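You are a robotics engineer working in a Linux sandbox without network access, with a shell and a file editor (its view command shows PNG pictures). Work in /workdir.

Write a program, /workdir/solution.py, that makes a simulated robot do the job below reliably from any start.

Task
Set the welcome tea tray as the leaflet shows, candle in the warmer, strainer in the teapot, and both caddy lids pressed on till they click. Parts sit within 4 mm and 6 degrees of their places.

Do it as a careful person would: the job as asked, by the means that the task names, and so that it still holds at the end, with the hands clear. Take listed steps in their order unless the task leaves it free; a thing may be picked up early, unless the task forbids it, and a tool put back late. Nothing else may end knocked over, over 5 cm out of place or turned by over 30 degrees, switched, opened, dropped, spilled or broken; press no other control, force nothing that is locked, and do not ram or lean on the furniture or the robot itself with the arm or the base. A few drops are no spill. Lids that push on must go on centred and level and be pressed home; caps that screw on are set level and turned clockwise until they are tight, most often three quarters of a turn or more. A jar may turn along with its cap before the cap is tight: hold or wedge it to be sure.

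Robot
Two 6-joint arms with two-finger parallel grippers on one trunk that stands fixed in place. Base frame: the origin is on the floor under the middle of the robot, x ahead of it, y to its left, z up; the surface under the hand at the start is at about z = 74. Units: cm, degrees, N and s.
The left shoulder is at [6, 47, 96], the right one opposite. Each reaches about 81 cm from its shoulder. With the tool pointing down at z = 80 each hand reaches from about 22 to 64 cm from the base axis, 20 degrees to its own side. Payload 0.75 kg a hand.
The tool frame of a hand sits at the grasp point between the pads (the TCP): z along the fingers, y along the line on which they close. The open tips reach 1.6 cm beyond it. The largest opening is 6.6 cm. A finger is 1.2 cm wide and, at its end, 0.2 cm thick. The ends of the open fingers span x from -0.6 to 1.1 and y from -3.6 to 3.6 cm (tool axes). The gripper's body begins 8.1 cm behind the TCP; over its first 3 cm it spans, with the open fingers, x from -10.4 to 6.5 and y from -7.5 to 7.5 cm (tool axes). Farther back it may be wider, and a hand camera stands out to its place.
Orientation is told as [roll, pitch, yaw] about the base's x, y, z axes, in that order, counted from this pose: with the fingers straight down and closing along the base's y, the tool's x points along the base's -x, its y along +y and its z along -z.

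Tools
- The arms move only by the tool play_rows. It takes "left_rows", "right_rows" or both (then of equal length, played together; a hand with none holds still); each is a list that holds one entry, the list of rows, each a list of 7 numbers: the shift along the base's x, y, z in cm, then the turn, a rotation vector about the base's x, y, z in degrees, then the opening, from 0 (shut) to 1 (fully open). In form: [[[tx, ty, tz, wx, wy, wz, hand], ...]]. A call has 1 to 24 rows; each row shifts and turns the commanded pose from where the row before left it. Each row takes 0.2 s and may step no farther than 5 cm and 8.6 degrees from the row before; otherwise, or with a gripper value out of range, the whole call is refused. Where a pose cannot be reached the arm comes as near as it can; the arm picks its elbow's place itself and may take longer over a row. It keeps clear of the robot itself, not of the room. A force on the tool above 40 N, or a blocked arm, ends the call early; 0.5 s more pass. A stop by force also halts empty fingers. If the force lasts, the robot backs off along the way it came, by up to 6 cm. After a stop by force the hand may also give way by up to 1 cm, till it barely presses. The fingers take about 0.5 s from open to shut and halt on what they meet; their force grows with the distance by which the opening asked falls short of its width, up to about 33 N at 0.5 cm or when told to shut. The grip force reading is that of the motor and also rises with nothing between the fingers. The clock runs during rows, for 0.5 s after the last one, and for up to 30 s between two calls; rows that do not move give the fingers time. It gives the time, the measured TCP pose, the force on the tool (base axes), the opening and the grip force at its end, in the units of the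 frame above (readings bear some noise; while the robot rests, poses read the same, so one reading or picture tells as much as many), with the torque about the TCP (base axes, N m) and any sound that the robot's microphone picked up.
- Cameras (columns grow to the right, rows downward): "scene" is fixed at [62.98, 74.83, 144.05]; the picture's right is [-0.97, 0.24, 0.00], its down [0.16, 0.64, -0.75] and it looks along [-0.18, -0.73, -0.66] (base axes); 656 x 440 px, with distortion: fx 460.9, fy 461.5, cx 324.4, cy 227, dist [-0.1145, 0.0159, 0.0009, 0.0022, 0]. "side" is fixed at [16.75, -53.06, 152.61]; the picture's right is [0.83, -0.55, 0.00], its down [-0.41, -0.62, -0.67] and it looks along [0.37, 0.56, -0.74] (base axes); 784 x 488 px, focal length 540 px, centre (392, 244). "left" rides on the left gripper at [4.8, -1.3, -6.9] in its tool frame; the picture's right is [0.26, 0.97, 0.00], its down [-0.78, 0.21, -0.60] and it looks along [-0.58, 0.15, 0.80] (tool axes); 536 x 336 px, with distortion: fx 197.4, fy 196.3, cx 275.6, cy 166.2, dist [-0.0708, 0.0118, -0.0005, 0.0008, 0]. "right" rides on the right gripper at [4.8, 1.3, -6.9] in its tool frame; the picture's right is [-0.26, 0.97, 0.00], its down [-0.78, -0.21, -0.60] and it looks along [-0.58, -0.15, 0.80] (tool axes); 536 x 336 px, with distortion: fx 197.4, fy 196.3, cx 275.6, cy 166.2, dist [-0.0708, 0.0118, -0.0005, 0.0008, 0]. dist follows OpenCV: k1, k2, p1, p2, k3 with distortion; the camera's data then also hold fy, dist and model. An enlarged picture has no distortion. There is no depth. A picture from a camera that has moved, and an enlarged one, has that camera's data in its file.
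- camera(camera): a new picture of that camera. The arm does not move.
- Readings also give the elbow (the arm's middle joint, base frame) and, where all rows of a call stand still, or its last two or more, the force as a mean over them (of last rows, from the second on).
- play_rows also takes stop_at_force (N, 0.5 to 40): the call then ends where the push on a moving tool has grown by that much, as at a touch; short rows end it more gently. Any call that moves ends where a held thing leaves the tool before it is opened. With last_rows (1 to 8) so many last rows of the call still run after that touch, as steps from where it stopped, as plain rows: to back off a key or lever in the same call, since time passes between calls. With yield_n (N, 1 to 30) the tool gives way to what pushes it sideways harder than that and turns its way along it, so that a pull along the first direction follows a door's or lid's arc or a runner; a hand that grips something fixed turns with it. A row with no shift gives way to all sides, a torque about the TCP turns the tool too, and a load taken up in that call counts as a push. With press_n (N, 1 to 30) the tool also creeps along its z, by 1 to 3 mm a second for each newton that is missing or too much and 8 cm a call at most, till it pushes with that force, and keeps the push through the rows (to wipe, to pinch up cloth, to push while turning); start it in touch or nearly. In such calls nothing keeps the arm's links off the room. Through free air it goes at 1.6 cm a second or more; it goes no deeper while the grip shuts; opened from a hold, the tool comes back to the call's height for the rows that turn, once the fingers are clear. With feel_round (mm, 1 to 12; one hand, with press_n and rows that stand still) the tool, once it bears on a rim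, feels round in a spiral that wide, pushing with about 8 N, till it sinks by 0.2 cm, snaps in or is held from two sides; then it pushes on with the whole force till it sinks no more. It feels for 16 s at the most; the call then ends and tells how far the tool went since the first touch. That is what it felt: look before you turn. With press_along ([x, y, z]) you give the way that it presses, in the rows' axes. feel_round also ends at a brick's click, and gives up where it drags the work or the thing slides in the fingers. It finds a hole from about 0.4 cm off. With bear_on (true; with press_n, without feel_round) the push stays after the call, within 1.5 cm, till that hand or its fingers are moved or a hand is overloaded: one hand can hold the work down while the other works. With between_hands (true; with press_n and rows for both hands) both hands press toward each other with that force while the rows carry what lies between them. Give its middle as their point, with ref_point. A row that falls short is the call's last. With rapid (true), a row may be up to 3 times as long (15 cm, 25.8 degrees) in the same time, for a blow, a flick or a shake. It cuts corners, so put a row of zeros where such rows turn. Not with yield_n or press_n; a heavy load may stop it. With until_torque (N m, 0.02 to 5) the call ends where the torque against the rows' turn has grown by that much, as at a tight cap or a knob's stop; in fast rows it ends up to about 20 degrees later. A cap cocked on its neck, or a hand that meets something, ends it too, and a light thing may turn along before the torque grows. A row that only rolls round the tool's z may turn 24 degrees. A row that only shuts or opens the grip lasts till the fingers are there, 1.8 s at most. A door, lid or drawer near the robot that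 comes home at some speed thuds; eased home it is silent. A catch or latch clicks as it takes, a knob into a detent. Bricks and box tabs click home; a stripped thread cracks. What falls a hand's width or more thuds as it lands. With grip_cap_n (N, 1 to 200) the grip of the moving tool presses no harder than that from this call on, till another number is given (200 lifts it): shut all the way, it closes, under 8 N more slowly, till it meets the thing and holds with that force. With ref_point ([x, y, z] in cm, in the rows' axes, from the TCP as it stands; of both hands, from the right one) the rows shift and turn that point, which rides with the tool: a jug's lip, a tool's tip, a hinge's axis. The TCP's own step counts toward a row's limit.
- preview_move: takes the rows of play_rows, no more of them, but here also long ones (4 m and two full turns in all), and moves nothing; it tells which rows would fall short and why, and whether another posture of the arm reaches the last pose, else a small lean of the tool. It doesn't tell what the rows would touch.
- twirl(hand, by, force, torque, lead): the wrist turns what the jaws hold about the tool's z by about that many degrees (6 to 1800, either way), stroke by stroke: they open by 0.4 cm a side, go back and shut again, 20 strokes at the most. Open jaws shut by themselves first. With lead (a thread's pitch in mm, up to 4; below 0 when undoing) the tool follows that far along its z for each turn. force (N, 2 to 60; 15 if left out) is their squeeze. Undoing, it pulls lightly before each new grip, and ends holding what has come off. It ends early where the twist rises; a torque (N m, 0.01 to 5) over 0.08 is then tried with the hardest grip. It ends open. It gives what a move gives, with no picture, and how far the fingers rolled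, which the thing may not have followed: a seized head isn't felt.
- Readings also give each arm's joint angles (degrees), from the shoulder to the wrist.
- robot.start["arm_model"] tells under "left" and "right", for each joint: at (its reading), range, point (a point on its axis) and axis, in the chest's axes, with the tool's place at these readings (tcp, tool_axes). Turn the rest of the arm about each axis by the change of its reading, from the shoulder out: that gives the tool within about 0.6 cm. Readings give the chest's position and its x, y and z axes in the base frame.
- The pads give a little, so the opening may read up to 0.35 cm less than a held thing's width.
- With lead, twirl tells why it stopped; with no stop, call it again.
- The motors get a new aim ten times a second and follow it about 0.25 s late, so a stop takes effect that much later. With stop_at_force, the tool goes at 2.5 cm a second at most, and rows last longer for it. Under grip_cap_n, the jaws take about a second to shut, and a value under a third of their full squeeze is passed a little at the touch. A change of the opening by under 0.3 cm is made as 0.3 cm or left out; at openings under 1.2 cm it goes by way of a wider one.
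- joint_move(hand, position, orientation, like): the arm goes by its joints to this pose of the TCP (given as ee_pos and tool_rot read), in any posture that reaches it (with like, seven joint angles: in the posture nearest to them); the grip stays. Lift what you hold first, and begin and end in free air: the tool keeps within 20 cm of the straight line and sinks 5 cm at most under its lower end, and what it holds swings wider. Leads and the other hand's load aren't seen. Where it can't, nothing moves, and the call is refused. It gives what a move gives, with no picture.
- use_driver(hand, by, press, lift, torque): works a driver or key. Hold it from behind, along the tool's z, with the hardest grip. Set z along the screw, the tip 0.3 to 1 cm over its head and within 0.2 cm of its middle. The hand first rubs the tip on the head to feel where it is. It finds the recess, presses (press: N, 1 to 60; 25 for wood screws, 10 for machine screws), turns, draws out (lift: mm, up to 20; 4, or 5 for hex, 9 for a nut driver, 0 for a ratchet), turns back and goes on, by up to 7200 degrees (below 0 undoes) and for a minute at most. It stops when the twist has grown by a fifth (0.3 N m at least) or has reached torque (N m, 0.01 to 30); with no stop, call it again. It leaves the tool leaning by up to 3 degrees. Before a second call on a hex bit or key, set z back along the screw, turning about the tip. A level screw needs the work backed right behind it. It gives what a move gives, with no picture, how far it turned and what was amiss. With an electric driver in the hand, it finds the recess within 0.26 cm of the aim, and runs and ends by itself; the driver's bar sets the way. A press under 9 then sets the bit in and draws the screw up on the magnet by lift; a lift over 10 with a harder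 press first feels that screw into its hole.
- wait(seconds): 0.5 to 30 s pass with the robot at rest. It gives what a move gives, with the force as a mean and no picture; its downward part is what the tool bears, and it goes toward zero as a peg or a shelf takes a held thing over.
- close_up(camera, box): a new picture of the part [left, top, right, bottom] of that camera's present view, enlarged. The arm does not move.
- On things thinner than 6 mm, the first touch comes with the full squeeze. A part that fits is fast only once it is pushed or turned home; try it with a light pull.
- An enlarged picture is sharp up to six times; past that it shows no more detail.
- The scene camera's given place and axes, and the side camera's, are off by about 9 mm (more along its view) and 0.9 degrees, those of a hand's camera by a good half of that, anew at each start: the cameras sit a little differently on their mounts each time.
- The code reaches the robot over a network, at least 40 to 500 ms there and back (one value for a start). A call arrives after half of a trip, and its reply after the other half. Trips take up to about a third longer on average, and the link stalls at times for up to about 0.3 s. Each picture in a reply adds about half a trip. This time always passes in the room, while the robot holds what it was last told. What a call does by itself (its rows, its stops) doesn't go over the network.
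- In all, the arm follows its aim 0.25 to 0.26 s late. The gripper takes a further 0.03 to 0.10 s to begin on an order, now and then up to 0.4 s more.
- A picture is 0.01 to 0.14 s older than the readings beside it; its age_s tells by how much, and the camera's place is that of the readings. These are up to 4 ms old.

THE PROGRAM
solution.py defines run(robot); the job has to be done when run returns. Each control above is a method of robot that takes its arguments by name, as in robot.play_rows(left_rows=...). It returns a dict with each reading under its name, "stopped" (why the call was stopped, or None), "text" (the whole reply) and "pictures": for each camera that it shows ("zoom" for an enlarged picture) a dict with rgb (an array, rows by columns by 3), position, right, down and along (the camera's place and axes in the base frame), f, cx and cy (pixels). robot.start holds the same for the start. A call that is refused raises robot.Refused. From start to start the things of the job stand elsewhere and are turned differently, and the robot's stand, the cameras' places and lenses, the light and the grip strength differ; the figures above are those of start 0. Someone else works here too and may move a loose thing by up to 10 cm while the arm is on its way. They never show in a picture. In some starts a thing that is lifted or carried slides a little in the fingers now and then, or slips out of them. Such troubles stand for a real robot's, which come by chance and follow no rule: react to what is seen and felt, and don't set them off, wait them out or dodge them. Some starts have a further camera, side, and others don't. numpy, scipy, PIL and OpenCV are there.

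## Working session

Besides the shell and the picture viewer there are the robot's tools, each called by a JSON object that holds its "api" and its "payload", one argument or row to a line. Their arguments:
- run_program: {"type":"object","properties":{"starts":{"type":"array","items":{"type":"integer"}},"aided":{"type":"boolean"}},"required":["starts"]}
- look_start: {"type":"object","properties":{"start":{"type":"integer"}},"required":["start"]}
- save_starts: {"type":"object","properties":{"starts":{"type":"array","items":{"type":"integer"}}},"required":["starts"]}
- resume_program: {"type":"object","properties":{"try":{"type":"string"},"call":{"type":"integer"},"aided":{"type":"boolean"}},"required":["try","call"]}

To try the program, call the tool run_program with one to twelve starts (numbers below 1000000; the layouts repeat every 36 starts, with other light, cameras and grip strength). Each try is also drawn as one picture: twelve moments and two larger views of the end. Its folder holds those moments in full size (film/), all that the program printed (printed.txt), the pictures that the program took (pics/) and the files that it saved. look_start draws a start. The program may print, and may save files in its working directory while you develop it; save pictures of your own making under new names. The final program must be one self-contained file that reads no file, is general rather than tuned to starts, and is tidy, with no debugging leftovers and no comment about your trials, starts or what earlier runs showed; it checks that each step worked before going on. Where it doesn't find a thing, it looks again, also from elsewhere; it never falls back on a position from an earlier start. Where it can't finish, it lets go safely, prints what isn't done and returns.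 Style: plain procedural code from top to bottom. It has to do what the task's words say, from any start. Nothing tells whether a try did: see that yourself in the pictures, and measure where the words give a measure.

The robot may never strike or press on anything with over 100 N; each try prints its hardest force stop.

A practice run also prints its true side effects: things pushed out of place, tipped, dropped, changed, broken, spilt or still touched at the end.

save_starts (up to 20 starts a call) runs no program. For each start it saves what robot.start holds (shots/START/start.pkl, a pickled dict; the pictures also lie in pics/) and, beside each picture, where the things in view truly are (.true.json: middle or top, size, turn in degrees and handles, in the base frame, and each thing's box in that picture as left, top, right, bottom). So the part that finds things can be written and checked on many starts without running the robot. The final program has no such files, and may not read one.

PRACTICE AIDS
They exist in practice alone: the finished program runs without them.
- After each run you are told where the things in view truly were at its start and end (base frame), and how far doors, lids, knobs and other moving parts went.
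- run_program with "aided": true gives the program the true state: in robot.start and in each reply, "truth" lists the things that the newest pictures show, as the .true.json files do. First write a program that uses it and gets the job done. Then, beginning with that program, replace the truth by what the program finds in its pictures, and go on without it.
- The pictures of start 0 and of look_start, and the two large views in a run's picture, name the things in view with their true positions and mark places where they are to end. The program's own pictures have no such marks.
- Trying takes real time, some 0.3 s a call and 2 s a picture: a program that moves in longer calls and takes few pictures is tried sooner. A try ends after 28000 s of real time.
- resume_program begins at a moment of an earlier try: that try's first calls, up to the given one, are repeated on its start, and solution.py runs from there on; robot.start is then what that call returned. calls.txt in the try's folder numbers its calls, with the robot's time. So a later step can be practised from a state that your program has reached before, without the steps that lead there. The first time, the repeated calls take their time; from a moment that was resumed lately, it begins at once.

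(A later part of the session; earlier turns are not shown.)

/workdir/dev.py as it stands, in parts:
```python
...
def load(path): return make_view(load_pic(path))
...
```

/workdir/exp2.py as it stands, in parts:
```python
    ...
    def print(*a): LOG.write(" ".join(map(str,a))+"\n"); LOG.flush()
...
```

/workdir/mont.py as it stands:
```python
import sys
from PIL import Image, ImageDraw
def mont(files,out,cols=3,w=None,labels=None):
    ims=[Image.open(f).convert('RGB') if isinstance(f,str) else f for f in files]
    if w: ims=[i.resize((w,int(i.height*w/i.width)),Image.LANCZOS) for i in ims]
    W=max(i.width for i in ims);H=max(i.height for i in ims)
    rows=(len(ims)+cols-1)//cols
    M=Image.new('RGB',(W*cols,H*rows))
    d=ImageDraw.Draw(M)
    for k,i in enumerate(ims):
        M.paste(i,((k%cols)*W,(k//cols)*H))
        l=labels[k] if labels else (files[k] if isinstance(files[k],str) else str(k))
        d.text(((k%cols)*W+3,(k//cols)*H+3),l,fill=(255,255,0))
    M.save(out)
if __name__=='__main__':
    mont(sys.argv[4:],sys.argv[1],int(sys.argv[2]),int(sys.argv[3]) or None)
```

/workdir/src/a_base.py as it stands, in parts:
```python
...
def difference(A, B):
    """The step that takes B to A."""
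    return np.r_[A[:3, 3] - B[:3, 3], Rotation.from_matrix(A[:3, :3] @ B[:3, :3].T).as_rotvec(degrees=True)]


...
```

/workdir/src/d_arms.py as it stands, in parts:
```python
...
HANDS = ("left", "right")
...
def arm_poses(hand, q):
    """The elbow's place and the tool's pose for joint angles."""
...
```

View /workdir/start0/pics/000_scene.png

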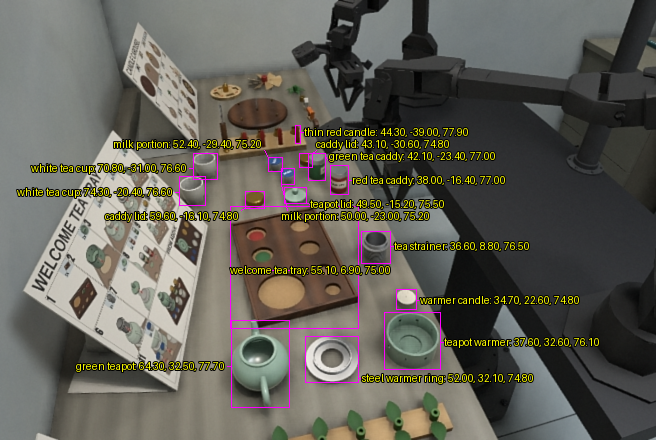

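```bash
cd /workdir; python3 - <<'E'
import pickle
def loadall(p):
    out=[]
    with open(p,'rb') as f:
        while True:
            try: out.append(pickle.load(f))
            except EOFError: return out
import collections
for s in (1,2,4,16):
    M=loadall(f'runs/013_start{s}/moves.pkl')
    keys=collections.Counter(k for m in M for k in m['r'])
    print(s,len(M),keys)
    for m in M:
        for k in m['r']:
            if 'sound' in k or 'mic' in k or 'heard' in k: print(m['call'],k,m['r'][k])
E
grep -n "pressed" -A22 runs/013_start16/log.txt | cut -c1-260 | head -60
```

```text
1 138 Counter({'stopped': 138, 't': 138, 'left_ee_pos': 138, 'left_tool_rot': 138, 'left_contact_force': 138, 'left_torque': 138, 'left_width': 138, 'left_grip_force': 138, 'left_joint angles': 138, 'left_elbow': 138, 'right_ee_pos': 138, 'right_tool_rot': 138, 'right_contact_force': 138, 'right_torque': 138, 'right_width': 138, 'right_grip_force': 138, 'right_joint angles': 138, 'right_elbow': 138, 'chest position': 138, 'chest axes': 138, "right joints allow a turn about the tool's z of": 69, "left joints allow a turn about the tool's z of": 65, 'left_mean force': 20, 'right_mean force': 20, 'right hand out of reach, approached as far as the arm can': 13, 'the right wrist leant on something, up to 7 N': 3, 'the right wrist leant on something, up to 5 N': 2, 'the right wrist leant on something, up to 9 N': 2, 'the right wrist leant on something, up to 6 N': 2, 'the left tool went since the first touch': 1, 'stopped in row 2 (left hand)': 1, 'the right tool went since the first touch': 1, 'stopped in row 2 (right hand)': 1, 'stops so far': 1, 'stopped in row 7 (right hand)': 1})
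2 239 Counter({'stopped': 239, 't': 239, 'left_ee_pos': 239, 'left_tool_rot': 239, 'left_contact_force': 239, 'left_torque': 239, 'left_width': 239, 'left_grip_force': 239, 'left_joint angles': 239, 'left_elbow': 239, 'right_ee_pos': 239, 'right_tool_rot': 239, 'right_contact_force': 239, 'right_torque': 239, 'right_width': 239, 'right_grip_force': 239, 'right_joint angles': 239, 'right_elbow': 239, 'chest position': 239, 'chest axes': 239, "left joints allow a turn about the tool's z of": 116, "right joints allow a turn about the tool's z of": 114, 'left_mean force': 37, 'right_mean force': 37, 'the left tool went since the first touch': 4, 'the right tool went since the first touch': 3, 'stopped in row 2 (right hand)': 2, 'heard': 1})
231 heard snap
4 48 Counter({'stopped': 48, 't': 48, 'left_ee_pos': 48, 'left_tool_rot': 48, 'left_contact_force': 48, 'left_torque': 48, 'left_width': 48, 'left_grip_force': 48, 'left_joint angles': 48, 'left_elbow': 48, 'right_ee_pos': 48, 'right_tool_rot': 48, 'right_contact_force': 48, 'right_torque': 48, 'right_width': 48, 'right_grip_force': 48, 'right_joint angles': 48, 'right_elbow': 48, 'chest position': 48, 'chest axes': 48, "left joints allow a turn about the tool's z of": 39, "right joints allow a turn about the tool's z of": 7, 'left_mean force': 5, 'right_mean force': 5, 'stopped in row 5 (left hand)': 1})
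16 227 Counter({'stopped': 227, 't': 227, 'left_ee_pos': 227, 'left_tool_rot': 227, 'left_contact_force': 227, 'left_torque': 227, 'left_width': 227, 'left_grip_force': 227, 'left_joint angles': 227, 'left_elbow': 227, 'right_ee_pos': 227, 'right_tool_rot': 227, 'right_contact_force': 227, 'right_torque': 227, 'right_width': 227, 'right_grip_force': 227, 'right_joint angles': 227, 'right_elbow': 227, 'chest position': 227, 'chest axes': 227, "left joints allow a turn about the tool's z of": 111, "right joints allow a turn about the tool's z of": 109, 'left_mean force': 33, 'right_mean force': 33, 'the left tool went since the first touch': 2, 'stopped in row 2 (left hand)': 1, 'the right tool went since the first touch': 1, 'stopped in row 2 (right hand)': 1})
90:217|   pressed None t: 333.3
91-left_ee_pos: [37.54, 47.62, 102.27]
92-left_tool_rot: [3.0, 8.8, 2.4]
93-left_contact_force: [0.7, -0.3, -0.7]
94-left_mean force: [0.25, -0.09, -0.07]
95-left_torque: [0.04, -0.03, 0.06]
96-left_width: 6.6
97-left_grip_force: 0.1
98-left_joint angles: [0.5, -1.9, 0.0, 100.0, -2.6, 91.0, 2.8]
99-left_elbow: [10.98, 46.98, 126.18]
100-right_ee_pos: [54.47, -0.19, 78.36]
101-right_tool_rot: [-4.9, -29.7, 49.1]
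102-right_contact_force: [-4.5, -4.1, 17.2]
103-right_mean force: [0.64, 0.24, 10.6]
104-right_torque: [-0.65, 0.08, -0.11]
105-right_width: 4.16
106-right_grip_force: 15.1
107-right_joint angles: [44.8, 60.7, 0.0, 48.5, -4.2, 41.0, -0.6]
108-right_elbow: [26.59, -26.51, 105.51]
109-right joints allow a turn about the tool's z of: [170.0, -170.0]
110-chest position: [-0.05, 0.0, 96.0]
111-chest axes: [[1.0, 0.0, 0.0004], [0.0, 1.0, 0.0001], [-0.0004, -0.0001, 1.0]] [ 1.01  0.85 -4.11]
112-218|   in hand 0.37 [ 0.02 -0.02  0.03  0.66 -0.66 -0.28]
--
122:240|   pressed None t: 367.0
123-left_ee_pos: [37.54, 47.62, 102.29]
124-left_tool_rot: [3.0, 8.8, 2.3]
125-left_contact_force: [0.1, -0.3, -0.9]
126-left_mean force: [0.1, 0.11, 0.07]
127-left_torque: [-0.04, 0.02, 0.02]
128-left_width: 6.6
129-left_grip_force: 0.0
130-left_joint angles: [0.5, -1.9, 0.0, 100.0, -2.6, 91.0, 2.8]
131-left_elbow: [10.9, 47.01, 126.21]
132-right_ee_pos: [55.71, -7.23, 77.34]
133-right_tool_rot: [-3.1, -17.7, 37.4]
134-right_contact_force: [-8.0, -5.3, 19.4]
135-right_mean force: [-1.75, -0.8, 11.12]
136-right_torque: [-0.27, 0.27, -0.16]
137-right_width: 3.8
138-right_grip_force: 13.6
139-right_joint angles: [39.9, 60.7, 0.0, 47.1, -4.7, 54.8, 5.1]
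140-right_elbow: [28.31, -28.39, 105.5]
141-right joints allow a turn about the tool's z of: [170.0, -180.0]
142-chest position: [-0.06, 0.01, 96.0]
143-chest axes: [[1.0, 0.0, 0.0005], [0.0, 1.0, 0.0], [-0.0005, 0.0, 1.0]] [ 1.30  0.67 -4.13]
144-241|   in hand 0.00 [ 0.00  0.00  0.00 -0.00  0.00  0.00]
```

```bash
cd /workdir; grep -v "^left_\|^right_\|^chest\|^t:" runs/013_start2/log.txt | cut -c1-230 | sed -n 1,95p
```

```text
30|warmer left cost 1.9 tilt 12 True [57.25 10.12 74.80]
32|   locate 0.77 [-0.00 -0.00  0.01 -0.01 -0.04 -0.00]
36|   locate 0.69 [ 0.00 -0.00 -0.00  0.00 -0.01 -0.00]
37|   grip miss [-0.14 -0.01  0.01] width 0.31
40|   in hand 0.76 [-0.12 -0.04  0.12  0.74  0.11  0.81]
42|   in hand 0.77 [ 0.00 -0.01 -0.00  0.09 -0.00 -0.01]
46|   lower from [-0.05  0.10 -0.33] left [0.04 0.03 0.32]
47|   in hand 0.78 [-0.02  0.02  0.01 -0.10 -0.15  0.06]
48|      >> None ['the left tool went since the first touch: [-0.13, 0.22, -0.02]']
48|   felt None ['t: 97.9', 'the left tool went since the first touch: [-0.13, 0.22, -0.02]'] -0.07217057365402013
49|   in hand 0.75 [ 0.02 -0.00 -0.01  0.14  0.75  0.03]
52|   let go [-0.11 -0.02 -0.12 -0.14 -0.50 -0.49] lean 0.5
52|candle left cost 4.0 tilt 12 True [57.14 10.17 75.19]
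56|   locate 0.68 [-0.00  0.00  0.00  0.00 -0.01  0.00]
59|   locate 0.74 [-0.00 -0.00  0.00 -0.01 -0.02 -0.00]
60|   grip miss [-0.03 -0.10  0.00] width 3.67
63|   in hand 0.75 [-0.02  0.05 -0.02 -2.11  1.10  0.41]
65|   in hand 0.81 [-0.02  0.00  0.03  0.93 -1.86 -0.10]
69|   lower from [-0.05  0.08 -0.44] left [ 0.04 -0.02  0.03]
70|   in hand 0.70 [ 0.09 -0.02  0.10  1.59  4.01 -0.35]
73|   let go [-0.10  0.11 -0.01  2.76  3.65  0.17] lean 4.6
73|ring left cost 2.3 tilt 12 True [57.12 10.21 78.26]
75|   locate 0.69 [ 0.00 -0.00  0.01 -0.02 -0.01 -0.00]
79|   locate 0.65 [-0.00 -0.00  0.00 -0.04 -0.02 -0.00]
80|   grip miss [ 0.00 -0.01  0.02] width 0.23
83|   in hand 0.73 [-0.32 -0.01  0.04  1.32 -1.06  1.53]
85|   in hand 0.73 [ 0.00  0.01  0.02 -0.17  0.24  0.02]
89|   lower from [-0.27  0.07 -0.30] left [ 0.13 -0.11  0.31]
90|   in hand 0.71 [ 0.01 -0.02 -0.02  0.28 -0.18 -0.14]
91|      >> None ['the left tool went since the first touch: [0.07, 0.32, -0.06]']
91|   felt None ['t: 170.9', 'the left tool went since the first touch: [0.07, 0.32, -0.06]'] 0.03926729984577548
92|   in hand 0.71 [-0.03 -0.07 -0.12  0.09 -0.07  0.37]
95|   let go [ 0.13  0.04  0.10 -0.19 -0.43 -0.17] lean 0.5
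95|teapot left cost 3.4 tilt 24 True [57.25 10.29 79.13]
99|   locate 0.79 [-0.00 -0.00  0.01 -0.04 -0.01  0.09]
104|   locate 0.70 [-0.00 -0.00  0.00 -0.04  0.00 -0.03]
105|   grip miss [ 0.08 -0.08  0.05] width 5.97
109|   in hand 0.75 [-0.10  0.03  0.08 -0.10 -0.08 -0.16]
111|   in hand 0.72 [-0.01 -0.01  0.00 -0.04 -0.04 -0.38]
115|   lower from [0.17 0.01 0.21] left [ 0.28 -0.16  0.81]
116|   in hand 0.74 [-0.00 -0.01  0.00  0.10 -0.03  0.16]
117|      >> None ['the left tool went since the first touch: [-0.2, -0.04, -0.06]']
117|   felt None ['t: 223.1', 'the left tool went since the first touch: [-0.2, -0.04, -0.06]'] 0.7687590485426767
118|   in hand 0.71 [-0.58 -0.05  0.23  0.89 -5.05  1.25]
121|   let go [ 0.82 -0.15  0.65 -1.66 -6.32 -2.14] lean 6.5
121|strainer left cost 3.6 tilt 24 True [58.07 10.13 83.17]
125|   locate 0.77 [-0.00 -0.00  0.01 -0.01  0.00  0.00]
128|   locate 0.73 [-0.00 -0.00  0.01  0.00 -0.03 -0.00]
129|   grip miss [ 0.08 -0.12  0.00] width 4.8
133|   in hand 0.72 [ 0.11  0.04 -0.01 -0.12 -0.06  0.04]
135|   in hand 0.70 [-0.00  0.01  0.01 -0.01  0.02  0.02]
139|   lower from [0.02 0.08 0.44] left [ 1.20 -0.84  3.32]
140|   in hand 0.73 [ 0.20  0.05 -0.19 -0.55  2.96  0.28]
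141|      >> None ['the left tool went since the first touch: [0.1, 0.01, 0.01]']
141|   felt None ['t: 272.5', 'the left tool went since the first touch: [0.1, 0.01, 0.01]'] 3.4934784016420224
142|   in hand 0.76 [-0.12 -0.01  0.07 -0.08 -2.34 -0.06]
145|   let go [ 0.88 -0.44  3.32  0.20 -0.75 -0.44] lean 0.8
145|lid left cost 2.3 tilt 30 True [59.01  9.70 90.76]
149|   locate 0.79 [-0.01  0.00  0.01 -0.01 -0.01  0.00]
152|   locate 0.79 [-0.00  0.00  0.00  0.00 -0.01  0.00]
153|   grip miss [ 0.10 -0.19  0.13] width 1.44
156|   in hand 0.79 [-0.17  0.03 -0.08  0.34  0.52  0.04]
158|   in hand 0.81 [ 0.01  0.00 -0.01 -0.02  0.07  0.02]
161|   lower from [-0.04 -0.03 -0.00] left [-0.04 -0.09  0.19]
162|   in hand 0.80 [-0.01 -0.01 -0.00  0.06 -0.30 -0.05]
165|   let go [ 0.26 -0.09  0.04  2.21 -1.34  0.14] lean 2.6
165|green right cost 3.3 tilt 36 True [57.72 -0.86 74.77]
168|   locate 0.62 [-0.00  0.00  0.01 -0.01 -0.00  0.00]
172|   locate 0.76 [-0.00  0.01  0.00  0.02 -0.00  0.00]
173|   grip miss [-0.09 -0.08 -0.07] width 4.25
177|   in hand 0.81 [ 0.02 -0.04 -0.04  0.34  1.52 -0.22]
179|   in hand 0.76 [ 0.00 -0.00 -0.00 -0.03  0.02  0.03]
183|   lower from [0.21 0.03 0.08] left [0.19 0.08 0.69]
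184|   in hand 0.80 [ 0.06  0.00 -0.06 -0.04  1.19  0.04]
185|      >> stopped in row 2 (right hand): it sank and bears again, or is held from two sides; the commanded pose is now the measured one ['the right tool went since the first touch: [-0.07, -0.07, -0.77]', 'stopped in row 2 (rig
185|   felt stopped in row 2 (right hand): it sank and bears again, or is held from two sides; the commanded pose is now the measured one ['t: 341.6', 'the right tool went since the first touch: [-0.07, -0.07, -0.77]', 'stopped in
186|   in hand 0.79 [ 0.05 -0.01 -0.06 -0.02  0.53  0.05]
189|   let go [ 0.01  0.09 -0.01  0.40 -0.31  0.12] lean 0.5
189|red right cost 2.5 tilt 24 True [57.21 -7.91 74.80]
193|   locate 0.78 [-0.00 -0.00 -0.00 -0.00  0.00 -0.00]
198|   locate 0.71 [ 0.00 -0.00 -0.00  0.00  0.00  0.00]
199|   grip miss [-0.02  0.06 -0.01] width 4.25
203|   in hand 0.82 [-0.05  0.01 -0.11 -0.44  0.10  0.25]
205|   in hand 0.82 [ 0.00  0.00 -0.01 -0.04  0.00  0.02]
209|   lower from [0.04 0.04 0.32] left [-0.05  0.04 -0.09]
210|   in hand 0.83 [ 0.04  0.01 -0.04  0.03  0.23 -0.04]
213|   let go [-0.16 -0.05  0.04 -0.33  0.63  0.08] lean 0.7
213|cap 1 right cost 4.5 tilt 36 True [57.81 -0.80 79.54]
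215|   locate 0.77 [ 0.00 -0.00 -0.01  0.02  0.02 -0.00]
218|   locate 0.87 [ 0.00  0.00 -0.00  0.03  0.00  0.00]
219|   grip miss [ 0.02 -0.02  0.06] width 4.64
223|   in hand 0.85 [-0.12 -0.01 -0.11  0.00  0.10 -0.01]
225|   in hand 0.88 [ 0.00  0.00 -0.00 -0.08  0.03  0.06]
227|   lower from [-0.05  0.00  0.02] left [0.18 0.16 0.52]
228|   in hand 0.84 [ 0.13  0.00 -0.16  0.34  9.58 -0.46]
```

```bash
cd /workdir; grep -v "^left_\|^right\|^chest\|^t:" runs/013_start2/log.txt | cut -c1-200 | sed -n 96,130p; echo ======; grep -v "^left_\|^right\|^chest\|^t:" runs/013_start1/log.txt | cut -c1-200 | grep -v "in hand\|locate 0.[5-9]"; echo =====; cut -c1-200 runs/013_start4/log.txt | tail -12; ls runs/013_start1 runs/013_start1/film; cat runs/013_start1/printed.txt | cut -c1-300 | tail
```

```text
229|      >> None ['the right tool went since the first touch: [0.01, 0.04, -0.4]']
229|   felt None ['t: 426.8', 'the right tool went since the first touch: [0.01, 0.04, -0.4]'] 0.18808048805044564
230|   in hand 0.82 [-0.08 -0.01 -0.09  0.06 -3.71 -0.07]
231|      >> None ['heard: snap']
231|   pressed None t: 431.8
heard: snap [ 0.62  0.63 -2.31]
232|   in hand 0.00 [ 0.00  0.00 -0.00  0.00 -0.00  0.00]
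235|   let go [ 0.55  0.59 -2.23 -1.32 -1.90 -0.22] lean 2.3
235|cap 2 right cost 3.8 tilt 24 True [57.11 -7.91 79.56]
239|   locate 0.80 [ 0.00 -0.00 -0.00  0.01  0.01  0.00]
243|   locate 0.81 [ 0.00 -0.00 -0.00 -0.00  0.01  0.00]
244|   grip miss [0.08 0.01 0.03] width 4.68
248|   in hand 0.80 [-0.10 -0.02 -0.01  0.20  0.45 -0.10]
250|   in hand 0.82 [-0.01 -0.00  0.01  0.13 -0.18 -0.05]
252|   lower from [-0.03  0.02 -0.00] left [0.03 0.02 0.11]
253|   in hand 0.83 [-0.02  0.02 -0.04 -0.49 -0.75  0.19]
254|   pressed None t: 468.6
255|   in hand 0.00 [ 0.00 -0.00 -0.00  0.00  0.00 -0.00]
258|   let go [ 0.61  0.47 -4.23  1.87 -1.96  0.62] lean 2.7
258|cup 1 right cost 2.4 tilt 24 True [47.66  0.88 74.85]
262|   locate 0.86 [ 0.00 -0.00 -0.00 -0.00 -0.00 -0.00]
265|   locate 0.80 [ 0.00 -0.00 -0.00 -0.00 -0.00 -0.00]
266|   grip miss [-0.04 -0.06  0.01] width 5.62
269|   in hand 0.83 [-0.12 -0.00 -0.03 -0.10 -0.06  0.04]
271|   in hand 0.83 [ 0.00  0.00 -0.00 -0.03 -0.02  0.02]
275|   lower from [ 0.09 -0.01  0.09] left [0.02 0.16 0.02]
276|   in hand 0.80 [ 0.18 -0.01 -0.10  0.04  2.71  0.03]
279|   let go [-0.10 -0.20 -0.05 -3.32  1.75  0.23] lean 3.8
279|cup 2 right cost 1.4 tilt 12 True [47.05 -7.00 74.84]
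281|   locate 0.81 [-0.00 -0.00  0.01  0.02 -0.01 -0.00]
286|   locate 0.82 [ 0.00  0.00 -0.00  0.02  0.00  0.00]
287|   grip miss [-0.07  0.06 -0.05] width 5.54
290|   in hand 0.79 [-0.02 -0.02 -0.01 -0.10 -0.18  0.03]
292|   in hand 0.83 [ 0.01  0.01 -0.01 -0.19  0.05  0.03]
296|   lower from [-0.01 -0.12 -0.13] left [-0.05  0.04  0.03]
======
30|warmer left cost 1.4 tilt 0 True [55.29 13.70 74.78]
36|   grip miss [ 0.08 -0.05 -0.02] width 0.44
45|   lower from [ 0.12 -0.03  0.08] left [ 0.06 -0.14  0.47]
47|      >> stopped in row 2 (left hand): it sank and bears again, or is held from two sides; the commanded pose is now the measured one ['the left tool went since the first touch: [-0.14, -0.05, -0.6
47|   felt stopped in row 2 (left hand): it sank and bears again, or is held from two sides; the commanded pose is now the measured one ['t: 85.5', 'the left tool went since the first touch: [-0.14, -
51|   let go [-0.10 -0.10 -0.08 -0.00 -0.25  0.57] lean 0.3
51|candle left cost 3.1 tilt 6 True [55.21 13.65 75.16]
59|   grip miss [0.09 0.03 0.03] width 3.66
68|   lower from [-0.02  0.24 -0.29] left [-0.02  0.01  0.01]
72|   let go [-0.03  0.03 -0.23  1.01  1.35  0.15] lean 1.7
72|ring left cost 1.8 tilt 6 True [55.19 13.67 78.22]
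79|   grip miss [-0.01  0.02 -0.03] width 0.23
87|   lower from [ 0.00 -0.06  0.06] left [0.12 0.03 0.14]
91|   let go [ 0.08  0.01  0.17 -0.42 -0.47 -0.28] lean 0.6
91|teapot left cost 2.6 tilt 12 True [55.28 13.69 79.09]
98|   grip miss [0.02 0.09 0.03] width 5.84
108|   lower from [-0.11  0.04 -0.53] left [ 0.13 -0.11  0.05]
112|   let go [ 0.20 -0.11  0.10 -0.04  0.13  0.12] lean 0.1
112|strainer left cost 2.7 tilt 12 True [55.42 13.55 82.48]
114|   locate 0.16 [ 0.76  0.91  0.00 -0.01  0.00 -0.00]
114|lid right cost 2.4 tilt 24 True [32.58 12.44 78.30]
122|   grip miss [0.18 0.05 0.11] width 1.45
129|   lower from [-0.01 -0.04 -0.18] left [ 0.03 -0.04 -0.07]
133|   let go [ 0.09 -0.08 -0.04 -0.86  0.05  0.11] lean 0.9
133|green left cost inf tilt 0 True [56.79  2.67 74.74]
133|red right cost 2.7 tilt 24 True [56.78 -4.43 74.74]
139|   grip miss [ 0.01 -0.01 -0.01] width 4.28
145|   lower from [-0.00  0.02  0.00] left [0.24 0.15 0.68]
147|      >> stopped in row 2 (right hand): it sank and bears again, or is held from two sides; the commanded pose is now the measured one ['the right tool went since the first touch: [-0.09, -0.04, -
147|   felt stopped in row 2 (right hand): it sank and bears again, or is held from two sides; the commanded pose is now the measured one ['t: 232.9', 'the right tool went since the first touch: [-0.0
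151|   let go [ 0.05  0.07  0.11  0.64 -1.02  0.72] lean 1.2
151|cap 1 right cost 13.2 tilt 24 False [30.50 -0.50 74.00]
163|   grip miss [-0.00 -0.05 -0.29] width 4.65
168|   lower from [ 0.03 -0.03  0.16] left [ 0.03 -0.02  0.02]
172|   let go [-0.00 -0.00 -0.04  0.23  0.14  0.18] lean 0.3
172|cap 1 right cost 7.0 tilt 54 True [66.79 -2.99 78.77]
177|      >> None ['the right wrist leant on something, up to 7 N']
178|      >> None ['the right wrist leant on something, up to 7 N']
179|      >> None ['the right wrist leant on something, up to 5 N']
180|      >> None ['the right wrist leant on something, up to 9 N']
182|      >> None ['the right wrist leant on something, up to 9 N']
183|      >> None ['the right wrist leant on something, up to 7 N']
184|      >> None ['the right wrist leant on something, up to 5 N']
185|      >> None ['the right wrist leant on something, up to 6 N']
185|   grip miss [0.04 0.33 1.91] width 0.0
186|      >> None ['the right wrist leant on something, up to 6 N']
196|   lower from [-10.08   6.09   2.16] left [-20.80   7.28   6.48]
198|   felt None ['t: 317.9'] 0.2792756318984999
200|   pressed None t: 322.9
203|      >> stopped in row 7 (right hand): the force on the tool passed its limit at 40 N (the readings are from after the stop); the commanded pose is now the measured one ['stops so far: 1, the har
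203|real 1206 cpu 26
=====
55|   grip miss [ 0.03  0.10 -0.12] width 3.69
58|   in hand 0.80 [ 0.02  0.05 -0.10 -1.51  0.31  0.26]
60|   in hand 0.80 [ 0.01 -0.00 -0.02 -0.32  0.59  0.07]
64|   lower from [-0.03  0.11 -0.35] left [ 0.08 -0.06  0.11]
65|   in hand 0.76 [ 0.10 -0.10  0.01  3.36  1.09 -0.73]
68|   let go [-0.00 -0.03 -0.10  0.84  2.26  0.02] lean 2.4
68|ring left cost 2.5 tilt 18 True [55.10  6.46 78.27]
70|   locate 0.71 [-0.00  0.00  0.00 -0.01 -0.02 -0.00]
73|   locate 0.69 [-0.00  0.00  0.00 -0.02 -0.01 -0.00]
74|   grip miss [-0.16  0.09  0.01] width 0.27
76|      >> stopped in row 5 (left hand): the held thing left the tool; the commanded pose is now the measured one ['stopped in row 5 (left hand): the held thing left the tool; the commanded pose is n
76|real 401 cpu 16
runs/013_start1:
calls.txt
film
film.png
log.txt
moves.pkl
pics
printed.txt
snaps.pkl
solution.py

runs/013_start1/film:
00_0s.png
01_19s.png
02_44s.png
03_72s.png
04_91s.png
05_107s.png
06_133s.png
07_161s.png
08_192s.png
09_226s.png
10_280s.png
11_326s.png
the right arm was stopped: stopped in row 7 (right hand): the force on the tool passed its limit at 40 N (the readings are from after the stop); the commanded pose is now the measured one
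```

```bash
cd /workdir; cat > lg.py <<'E'
import pickle,sys,numpy as np
def loadall(p):
    out=[]
    with open(p,'rb') as f:
        while True:
            try: out.append(pickle.load(f))
            except EOFError: return out
E
python3 - <<'E'
from lg import *
np.set_printoptions(precision=2,suppress=True,linewidth=200)
S=loadall('/workdir/runs/013_start1/snaps.pkl')
last={}
for s in S:
    for t in s['truth'] or []:
        n=t['name']
        if n in('caddy lid','white tea cup','milk portion'): 
            key=n+str(np.round(t['centre'],0))
        else: key=n
        c=np.array(t['centre'])
        if key not in last or np.linalg.norm(c-last[key])>0.25:
            print(s['call'],s['hand'],n,c,t['yaw'], [k for k in t if k not in('name','centre','yaw','size','box','foot_top_z')])
            last[key]=c
E
```

```text
4 left welcome tea tray [50.8  6.  75. ] -90.0 ['tilt']
4 left teapot warmer [33.1 34.7 76.1] -159.0 ['tilt']
4 left warmer candle [36.4 20.9 74.8] 91.0 ['tilt']
4 left steel warmer ring [47.3 30.7 74.8] 91.0 ['tilt']
4 left green teapot [59.8 30.7 77.7] 87.0 ['tilt']
4 left tea strainer [31.8 12.7 76.5] -59.0 ['tilt']
4 left teapot lid [ 37.4 -13.8  75.5] -166.0 ['tilt']
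4 left white tea cup [ 54.3 -17.1  76.6] 14.0 ['tilt']
4 left white tea cup [ 63.3 -25.2  76.6] -171.0 ['tilt']
4 left milk portion [34.5 -5.9 75.2] 132.0 ['tilt']
4 left milk portion [ 43.3 -21.6  75.2] 2.0 ['tilt']
4 left green tea caddy [65.8 -2.6 77. ] -97.0 ['tilt']
4 left red tea caddy [ 36.5 -22.1  77. ] -44.0 ['tilt']
4 left caddy lid [ 45.9 -15.4  74.8] -91.0 ['tilt']
4 left caddy lid [ 63.2 -15.4  74.8] -41.0 ['tilt']
4 left thin red candle [ 39.3 -39.   77.9] 90.0 ['tilt']
18 right brass finial [ 59.8 -39.   77.1] 90.0 ['tilt']
20 right leaf sprig [40.3 47.  76.4] -90.0 ['tilt']
26 right thin red candle [ 44.3 -39.   77.9] 90.0 ['tilt']
28 right thin red candle [ 39.3 -39.   77.9] 90.0 ['tilt']
32 left leaf sprig [34.3 47.  76.4] -96.0 ['tilt']
39 left teapot warmer [53.9 13.8 78.3] 136.0 ['tilt']
41 left teapot warmer [54.4 13.8 78.3] 139.0 ['tilt']
46 left teapot warmer [54.5 14.  77.4] 140.0 ['tilt']
48 left teapot warmer [54.3 13.9 76.7] 140.0 ['tilt']
62 left warmer candle [54.1 13.9 77.9] 102.0 ['tilt']
64 left warmer candle [54.2 13.9 76.7] 102.0 ['tilt']
69 left warmer candle [54.4 13.9 75.8] 101.0 ['tilt']
74 left leaf sprig [46.3 47.  76.4] -84.0 ['tilt']
82 left steel warmer ring [54.2 13.8 81.1] 48.0 ['tilt']
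84 left steel warmer ring [54.3 13.7 80.5] 48.0 ['tilt']
88 left steel warmer ring [54.5 14.  79.1] 49.0 ['tilt']
93 left leaf sprig [58.3 47.  76.4] -90.0 ['tilt']
102 left green teapot [53.7 13.  85.4] -151.0 ['tilt']
104 left green teapot [54.4 13.4 85.2] -150.0 ['tilt']
109 left green teapot [54.  13.6 82.8] -150.0 ['tilt']
114 left tea strainer [32.9 20.1 76.5] -59.0 ['tilt']
117 right tea strainer [33.2 22.2 76.5] -62.0 ['tilt']
125 right teapot lid [31.4 12.4 81.5] -107.0 ['tilt']
125 right leaf sprig [40.3 47.  76.4] -90.0 ['tilt']
127 right teapot lid [31.6 12.9 81.4] -106.0 ['tilt']
130 right teapot lid [31.6 12.7 79.8] -106.0 ['tilt']
133 right teapot lid [31.5 11.2 75.5] -98.0 ['tilt']
142 right red tea caddy [55.5 -4.2 79.5] 35.0 ['tilt']
142 right tea tray leaflet [80.6 -5.  87.3] -92.0 ['tilt']
144 right red tea caddy [55.8 -4.1 78.8] 36.0 ['tilt']
146 right red tea caddy [56.  -3.9 78.4] 36.0 ['tilt']
148 right red tea caddy [55.9 -4.  77.7] 35.0 ['tilt']
166 right caddy lid [29.4  0.  77.5] 0.0 ['tilt']
169 right caddy lid [29.8 -0.2 74.9] 0.0 ['tilt']
```

View /workdir/runs/013_start1/film.png

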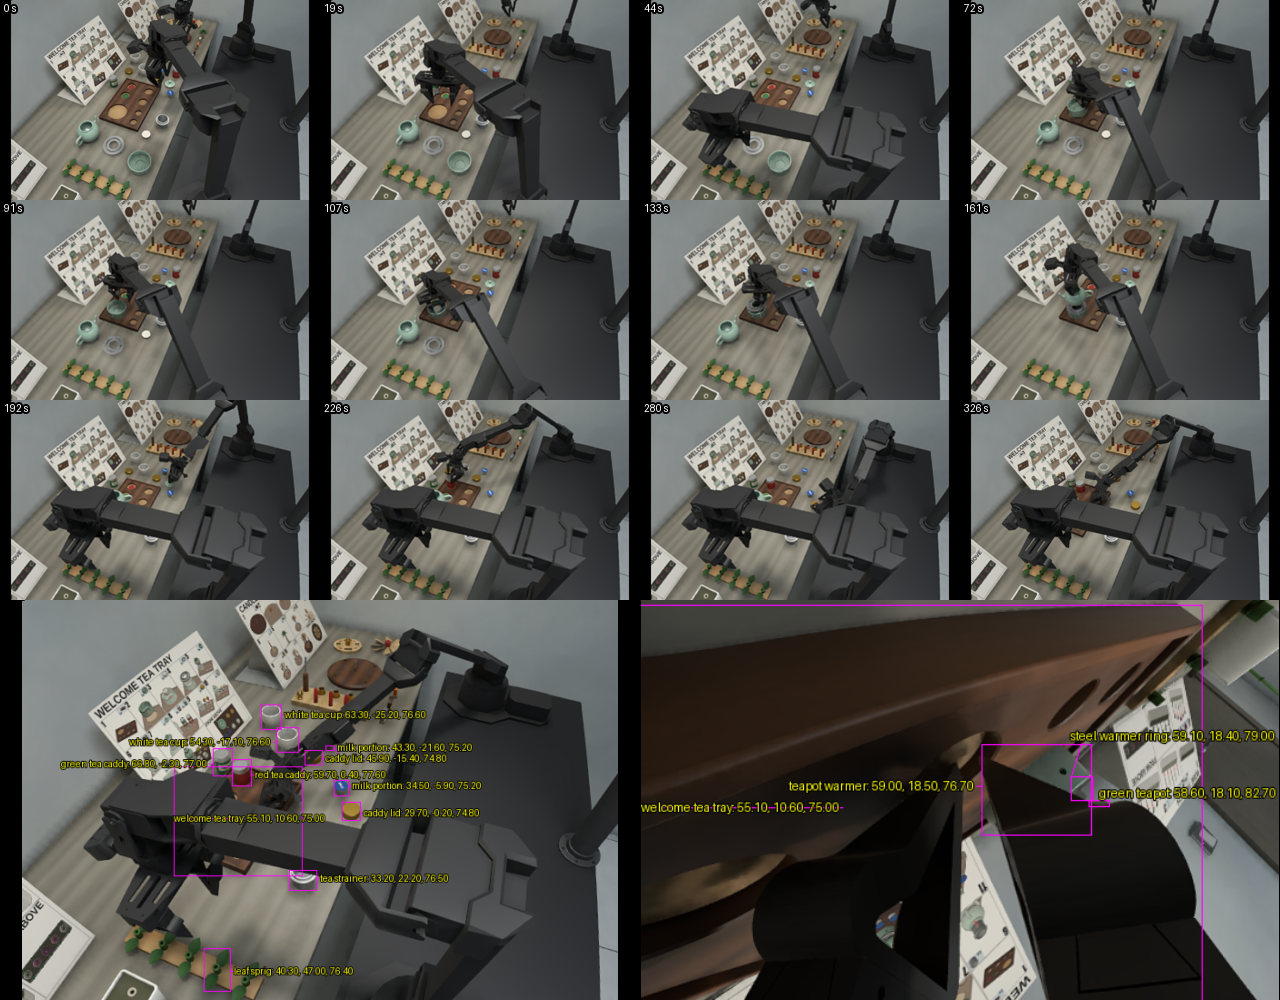

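```bash
cd /workdir; export OMP_NUM_THREADS=1 OPENBLAS_NUM_THREADS=1; python3 - <<'E'
from dev import *
from lg import *
for s in (2,16):
    S=loadall(f'/workdir/runs/013_start{s}/snaps.pkl')
    for v in S:
        if v['call']>215:
            c=[(t['centre'],t['foot_top_z'],t['tilt']) for t in v['truth'] if t['name']=='caddy lid' and t['centre'][2]>78]
            if c and v['call']<275: print(s,v['call'],c)
# stiffness
X=[];Y=[]
for s in (1,2,4,16):
    M=loadall(f'/workdir/runs/013_start{s}/moves.pkl')
    for m in M:
        r=m['r']
        for h in HANDS:
            if h+'_rows' in m['k'] and m['aims'][h] is not None and not r['stopped'] and 'press_n' not in m['k']:
                q=np.delete(np.array(r[h+'_joint angles']),2)
                P=arm_poses(h,q+np.vstack([np.zeros(6),.1*np.eye(6)]))[1]
                J=np.array([difference(T,P[0])*10 for T in P[1:]]) # per degree
                w=np.r_[np.array(r[h+'_contact_force'])/100,np.radians(r[h+'_torque'])]
                tau=np.degrees(J@w)
                X.append(np.r_[s,m['call'],q-m['aims'][h],q]);Y.append(tau)
X=np.array(X);Y=np.array(Y)
np.save('stiff.npy',np.c_[X,Y])
import matplotlib
E
python3 - <<'E'
import numpy as np
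D=np.load('/workdir/stiff.npy'); d=D[:,2:8]; q=D[:,8:14]; tau=D[:,14:]
for j in range(6):
    ok=abs(d[:,j])<5
    A=np.c_[d[ok,j],np.ones(ok.sum()),np.sin(np.radians(q[ok,1])),np.sin(np.radians(q[ok,1]+q[ok,2]))]
    c=np.linalg.lstsq(A,tau[ok,j],rcond=None)[0]; print(j,c.round(3),'res',np.std(tau[ok,j]-A@c).round(3),'std tau',tau[ok,j].std().round(2))
E
```

```text
2 223 [([57.3, -1.2, 83.4], [82.5, 84.3], 1)]
2 225 [([57.1, -1.2, 81.8], [81.0, 82.7], 0)]
2 228 [([57.5, -1.1, 80.7], [79.3, 82.1], 9)]
2 230 [([57.5, -1.0, 80.4], [79.4, 81.5], 4)]
2 232 [([57.5, -1.0, 80.4], [79.4, 81.4], 3)]
2 235 [([57.0, -1.3, 80.3], [79.4, 81.3], 2)]
2 239 [([57.2, -1.3, 80.3], [79.4, 81.1], 0)]
2 243 [([57.2, -1.3, 80.3], [79.4, 81.1], 0)]
2 248 [([57.2, -1.3, 80.3], [79.4, 81.1], 0), ([56.5, -8.2, 82.7], [81.8, 83.5], 1)]
2 250 [([57.2, -1.3, 80.3], [79.4, 81.1], 0), ([56.5, -8.2, 82.1], [81.2, 83.0], 2)]
2 253 [([57.2, -1.3, 80.3], [79.4, 81.1], 0), ([56.7, -8.2, 80.4], [79.5, 81.3], 1)]
2 255 [([57.2, -1.3, 80.3], [79.4, 81.1], 0), ([56.7, -8.2, 80.4], [79.6, 81.2], 0)]
2 258 [([57.2, -1.3, 80.3], [79.4, 81.1], 0), ([56.7, -8.2, 80.4], [79.6, 81.2], 0)]
2 262 [([57.2, -1.3, 80.3], [79.4, 81.1], 0), ([56.7, -8.2, 80.4], [79.6, 81.2], 0)]
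2 265 [([57.2, -1.3, 80.3], [79.4, 81.1], 0), ([56.7, -8.2, 80.4], [79.6, 81.2], 0)]
2 269 [([57.2, -1.3, 80.3], [79.4, 81.1], 0), ([56.7, -8.2, 80.4], [79.6, 81.2], 0)]
2 271 [([57.2, -1.3, 80.3], [79.4, 81.1], 0), ([56.7, -8.2, 80.4], [79.6, 81.2], 0)]
16 216 [([53.9, -2.0, 80.5], [79.5, 81.4], 2)]
16 218 [([54.1, -1.9, 80.4], [79.6, 81.2], 0)]
16 221 [([54.0, -2.0, 80.4], [79.6, 81.2], 0)]
16 225 [([54.0, -2.0, 80.4], [79.6, 81.2], 0)]
16 228 [([54.0, -2.0, 80.4], [79.6, 81.2], 0)]
16 232 [([54.3, -8.8, 82.8], [82.0, 83.7], 1), ([54.0, -2.0, 80.4], [79.6, 81.2], 0)]
16 234 [([54.4, -8.8, 82.2], [81.3, 83.1], 1), ([54.0, -2.0, 80.4], [79.6, 81.2], 0)]
16 239 [([54.4, -8.9, 80.4], [79.5, 81.3], 1), ([54.0, -2.0, 80.4], [79.6, 81.2], 0)]
16 241 [([54.4, -9.0, 80.4], [79.6, 81.2], 0), ([54.0, -1.7, 80.5], [79.5, 81.4], 2)]
16 244 [([54.4, -9.0, 80.4], [79.6, 81.2], 0), ([54.1, -1.9, 80.5], [79.4, 81.7], 6)]
16 248 [([54.4, -9.0, 80.4], [79.6, 81.2], 0), ([54.1, -2.0, 80.4], [79.6, 81.2], 0)]
16 253 [([54.4, -9.0, 80.4], [79.6, 81.2], 0), ([54.1, -2.0, 80.4], [79.6, 81.2], 0)]
16 258 [([54.4, -9.0, 80.4], [79.6, 81.2], 0), ([54.1, -2.0, 80.4], [79.6, 81.2], 0)]
16 260 [([54.4, -9.0, 80.4], [79.6, 81.2], 0), ([54.1, -2.0, 80.4], [79.6, 81.2], 0)]
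16 262 [([54.4, -9.0, 80.4], [79.6, 81.2], 0), ([54.1, -2.0, 80.4], [79.6, 81.2], 0)]
16 265 [([54.4, -9.0, 80.4], [79.6, 81.2], 0), ([54.1, -2.0, 80.4], [79.6, 81.2], 0)]
16 267 [([54.4, -9.0, 80.4], [79.6, 81.2], 0), ([54.1, -2.0, 80.4], [79.6, 81.2], 0)]
16 271 [([54.4, -9.0, 80.4], [79.6, 81.2], 0), ([54.1, -2.0, 80.4], [79.6, 81.2], 0)]
0 [ 0.466 -0.16  -0.037  0.193] res 0.534 std tau 0.55
1 [ 0.61  -1.26  -0.237  0.756] res 1.805 std tau 1.91
2 [ 1.092  0.754  2.653 -3.086] res 2.121 std tau 2.37
3 [ 0.001 -0.153 -0.062  0.225] res 0.182 std tau 0.18
4 [ 0.018  0.87   1.919 -2.285] res 1.77 std tau 1.81
5 [ 0.065 -0.007 -0.001  0.013] res 0.06 std tau 0.07Traceback (most recent call last):
  File "<stdin>", line 25, in <module>
ModuleNotFoundError: No module named 'matplotlib'
```

```bash
cd /workdir; python3 - <<'E'
import numpy as np
from scipy.optimize import least_squares
D=np.load('/workdir/stiff.npy'); D=D[~((D[:,0]==1)&(D[:,1]>172))]
d=D[:,2:8]; q=D[:,8:14]; tau=D[:,14:]
for s in (1,2,4,16):
  for j in range(6):
    ok=(abs(d[:,j])<4)&(D[:,0]==s)
    A=np.c_[d[ok,j],np.ones(ok.sum()),np.sin(np.radians(q[ok,1])),np.sin(np.radians(q[ok,1]+q[ok,2])),np.sin(np.radians(q[ok,1]+q[ok,2]+q[ok,4]))]
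    f=least_squares(lambda c:A@c-tau[ok,j],np.zeros(5),loss='cauchy',f_scale=.1); c=f.x
    print(s,j,c.round(3),'mad',np.median(abs(tau[ok,j]-A@c)).round(3),'std tau',tau[ok,j].std().round(2), 'd',d[ok,j].mean().round(2),d[ok,j].std().round(2))
E
```

```text
1 0 [ 0.388 -0.314  0.401  0.221 -0.732] mad 0.187 std tau 0.34 d -0.05 0.27
1 1 [ 1.375 -2.409  1.11   0.235  0.859] mad 1.006 std tau 1.61 d 1.36 0.85
1 2 [ 2.71   2.777 -0.16  -4.975  1.234] mad 1.261 std tau 2.38 d 0.31 0.56
1 3 [-0.035 -0.277  0.112  0.242 -0.15 ] mad 0.073 std tau 0.14 d 0.05 0.26
1 4 [ 0.231  0.274  0.095 -0.606 -0.554] mad 1.2 std tau 1.89 d 0.12 0.36
1 5 [ 0.085  0.014  0.029 -0.033  0.023] mad 0.033 std tau 0.06 d -0.17 0.33
2 0 [ 1.003  0.027  0.183 -0.177  0.024] mad 0.302 std tau 0.66 d -0.01 0.29
2 1 [ 0.516 -2.33   1.097  1.24  -1.711] mad 0.955 std tau 2.16 d 1.37 0.93
2 2 [ 1.199 -0.112  2.549 -2.194 -1.112] mad 1.426 std tau 2.4 d 0.34 0.91
2 3 [ 0.032 -0.133 -0.108  0.249 -0.034] mad 0.109 std tau 0.19 d 0.05 0.28
2 4 [-0.146  0.904  2.019 -2.561 -0.456] mad 1.202 std tau 1.82 d 0.14 0.57
2 5 [ 0.085 -0.013 -0.056  0.06   0.013] mad 0.042 std tau 0.07 d -0.06 0.36
4 0 [ 0.395 -1.303 -0.826  1.807  1.789] mad 0.147 std tau 0.37 d 0.06 0.31
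4 1 [-0.838  0.082  0.665  0.589 -1.314] mad 1.244 std tau 1.55 d 1.46 0.88
4 2 [ 2.141 -2.444  2.706  0.52   5.391] mad 0.73 std tau 2.54 d -0.06 0.68
4 3 [-0.048  0.14   0.117 -0.188 -0.432] mad 0.082 std tau 0.12 d -0.08 0.22
4 4 [-0.244 -1.862  3.13   0.656  2.371] mad 0.86 std tau 2.05 d 0.34 0.45
4 5 [ 0.136 -0.113  0.019  0.099  0.03 ] mad 0.037 std tau 0.07 d -0.04 0.35
16 0 [ 0.72   0.426  0.078 -0.612  0.02 ] mad 0.239 std tau 0.5 d -0.02 0.31
16 1 [ 0.771 -2.154  1.623  1.117  0.522] mad 1.045 std tau 1.88 d 1.34 0.88
16 2 [ 1.668 -0.462  1.056 -1.503  0.641] mad 1.381 std tau 2.33 d 0.46 0.76
16 3 [-0.054 -0.096  0.094  0.035 -0.039] mad 0.088 std tau 0.17 d -0.02 0.23
16 4 [ 0.167 -0.177  0.179 -0.155 -0.19 ] mad 1.011 std tau 1.7 d 0.06 0.44
16 5 [ 0.104 -0.02  -0.006  0.038 -0.009] mad 0.047 std tau 0.07 d -0.02 0.31
```

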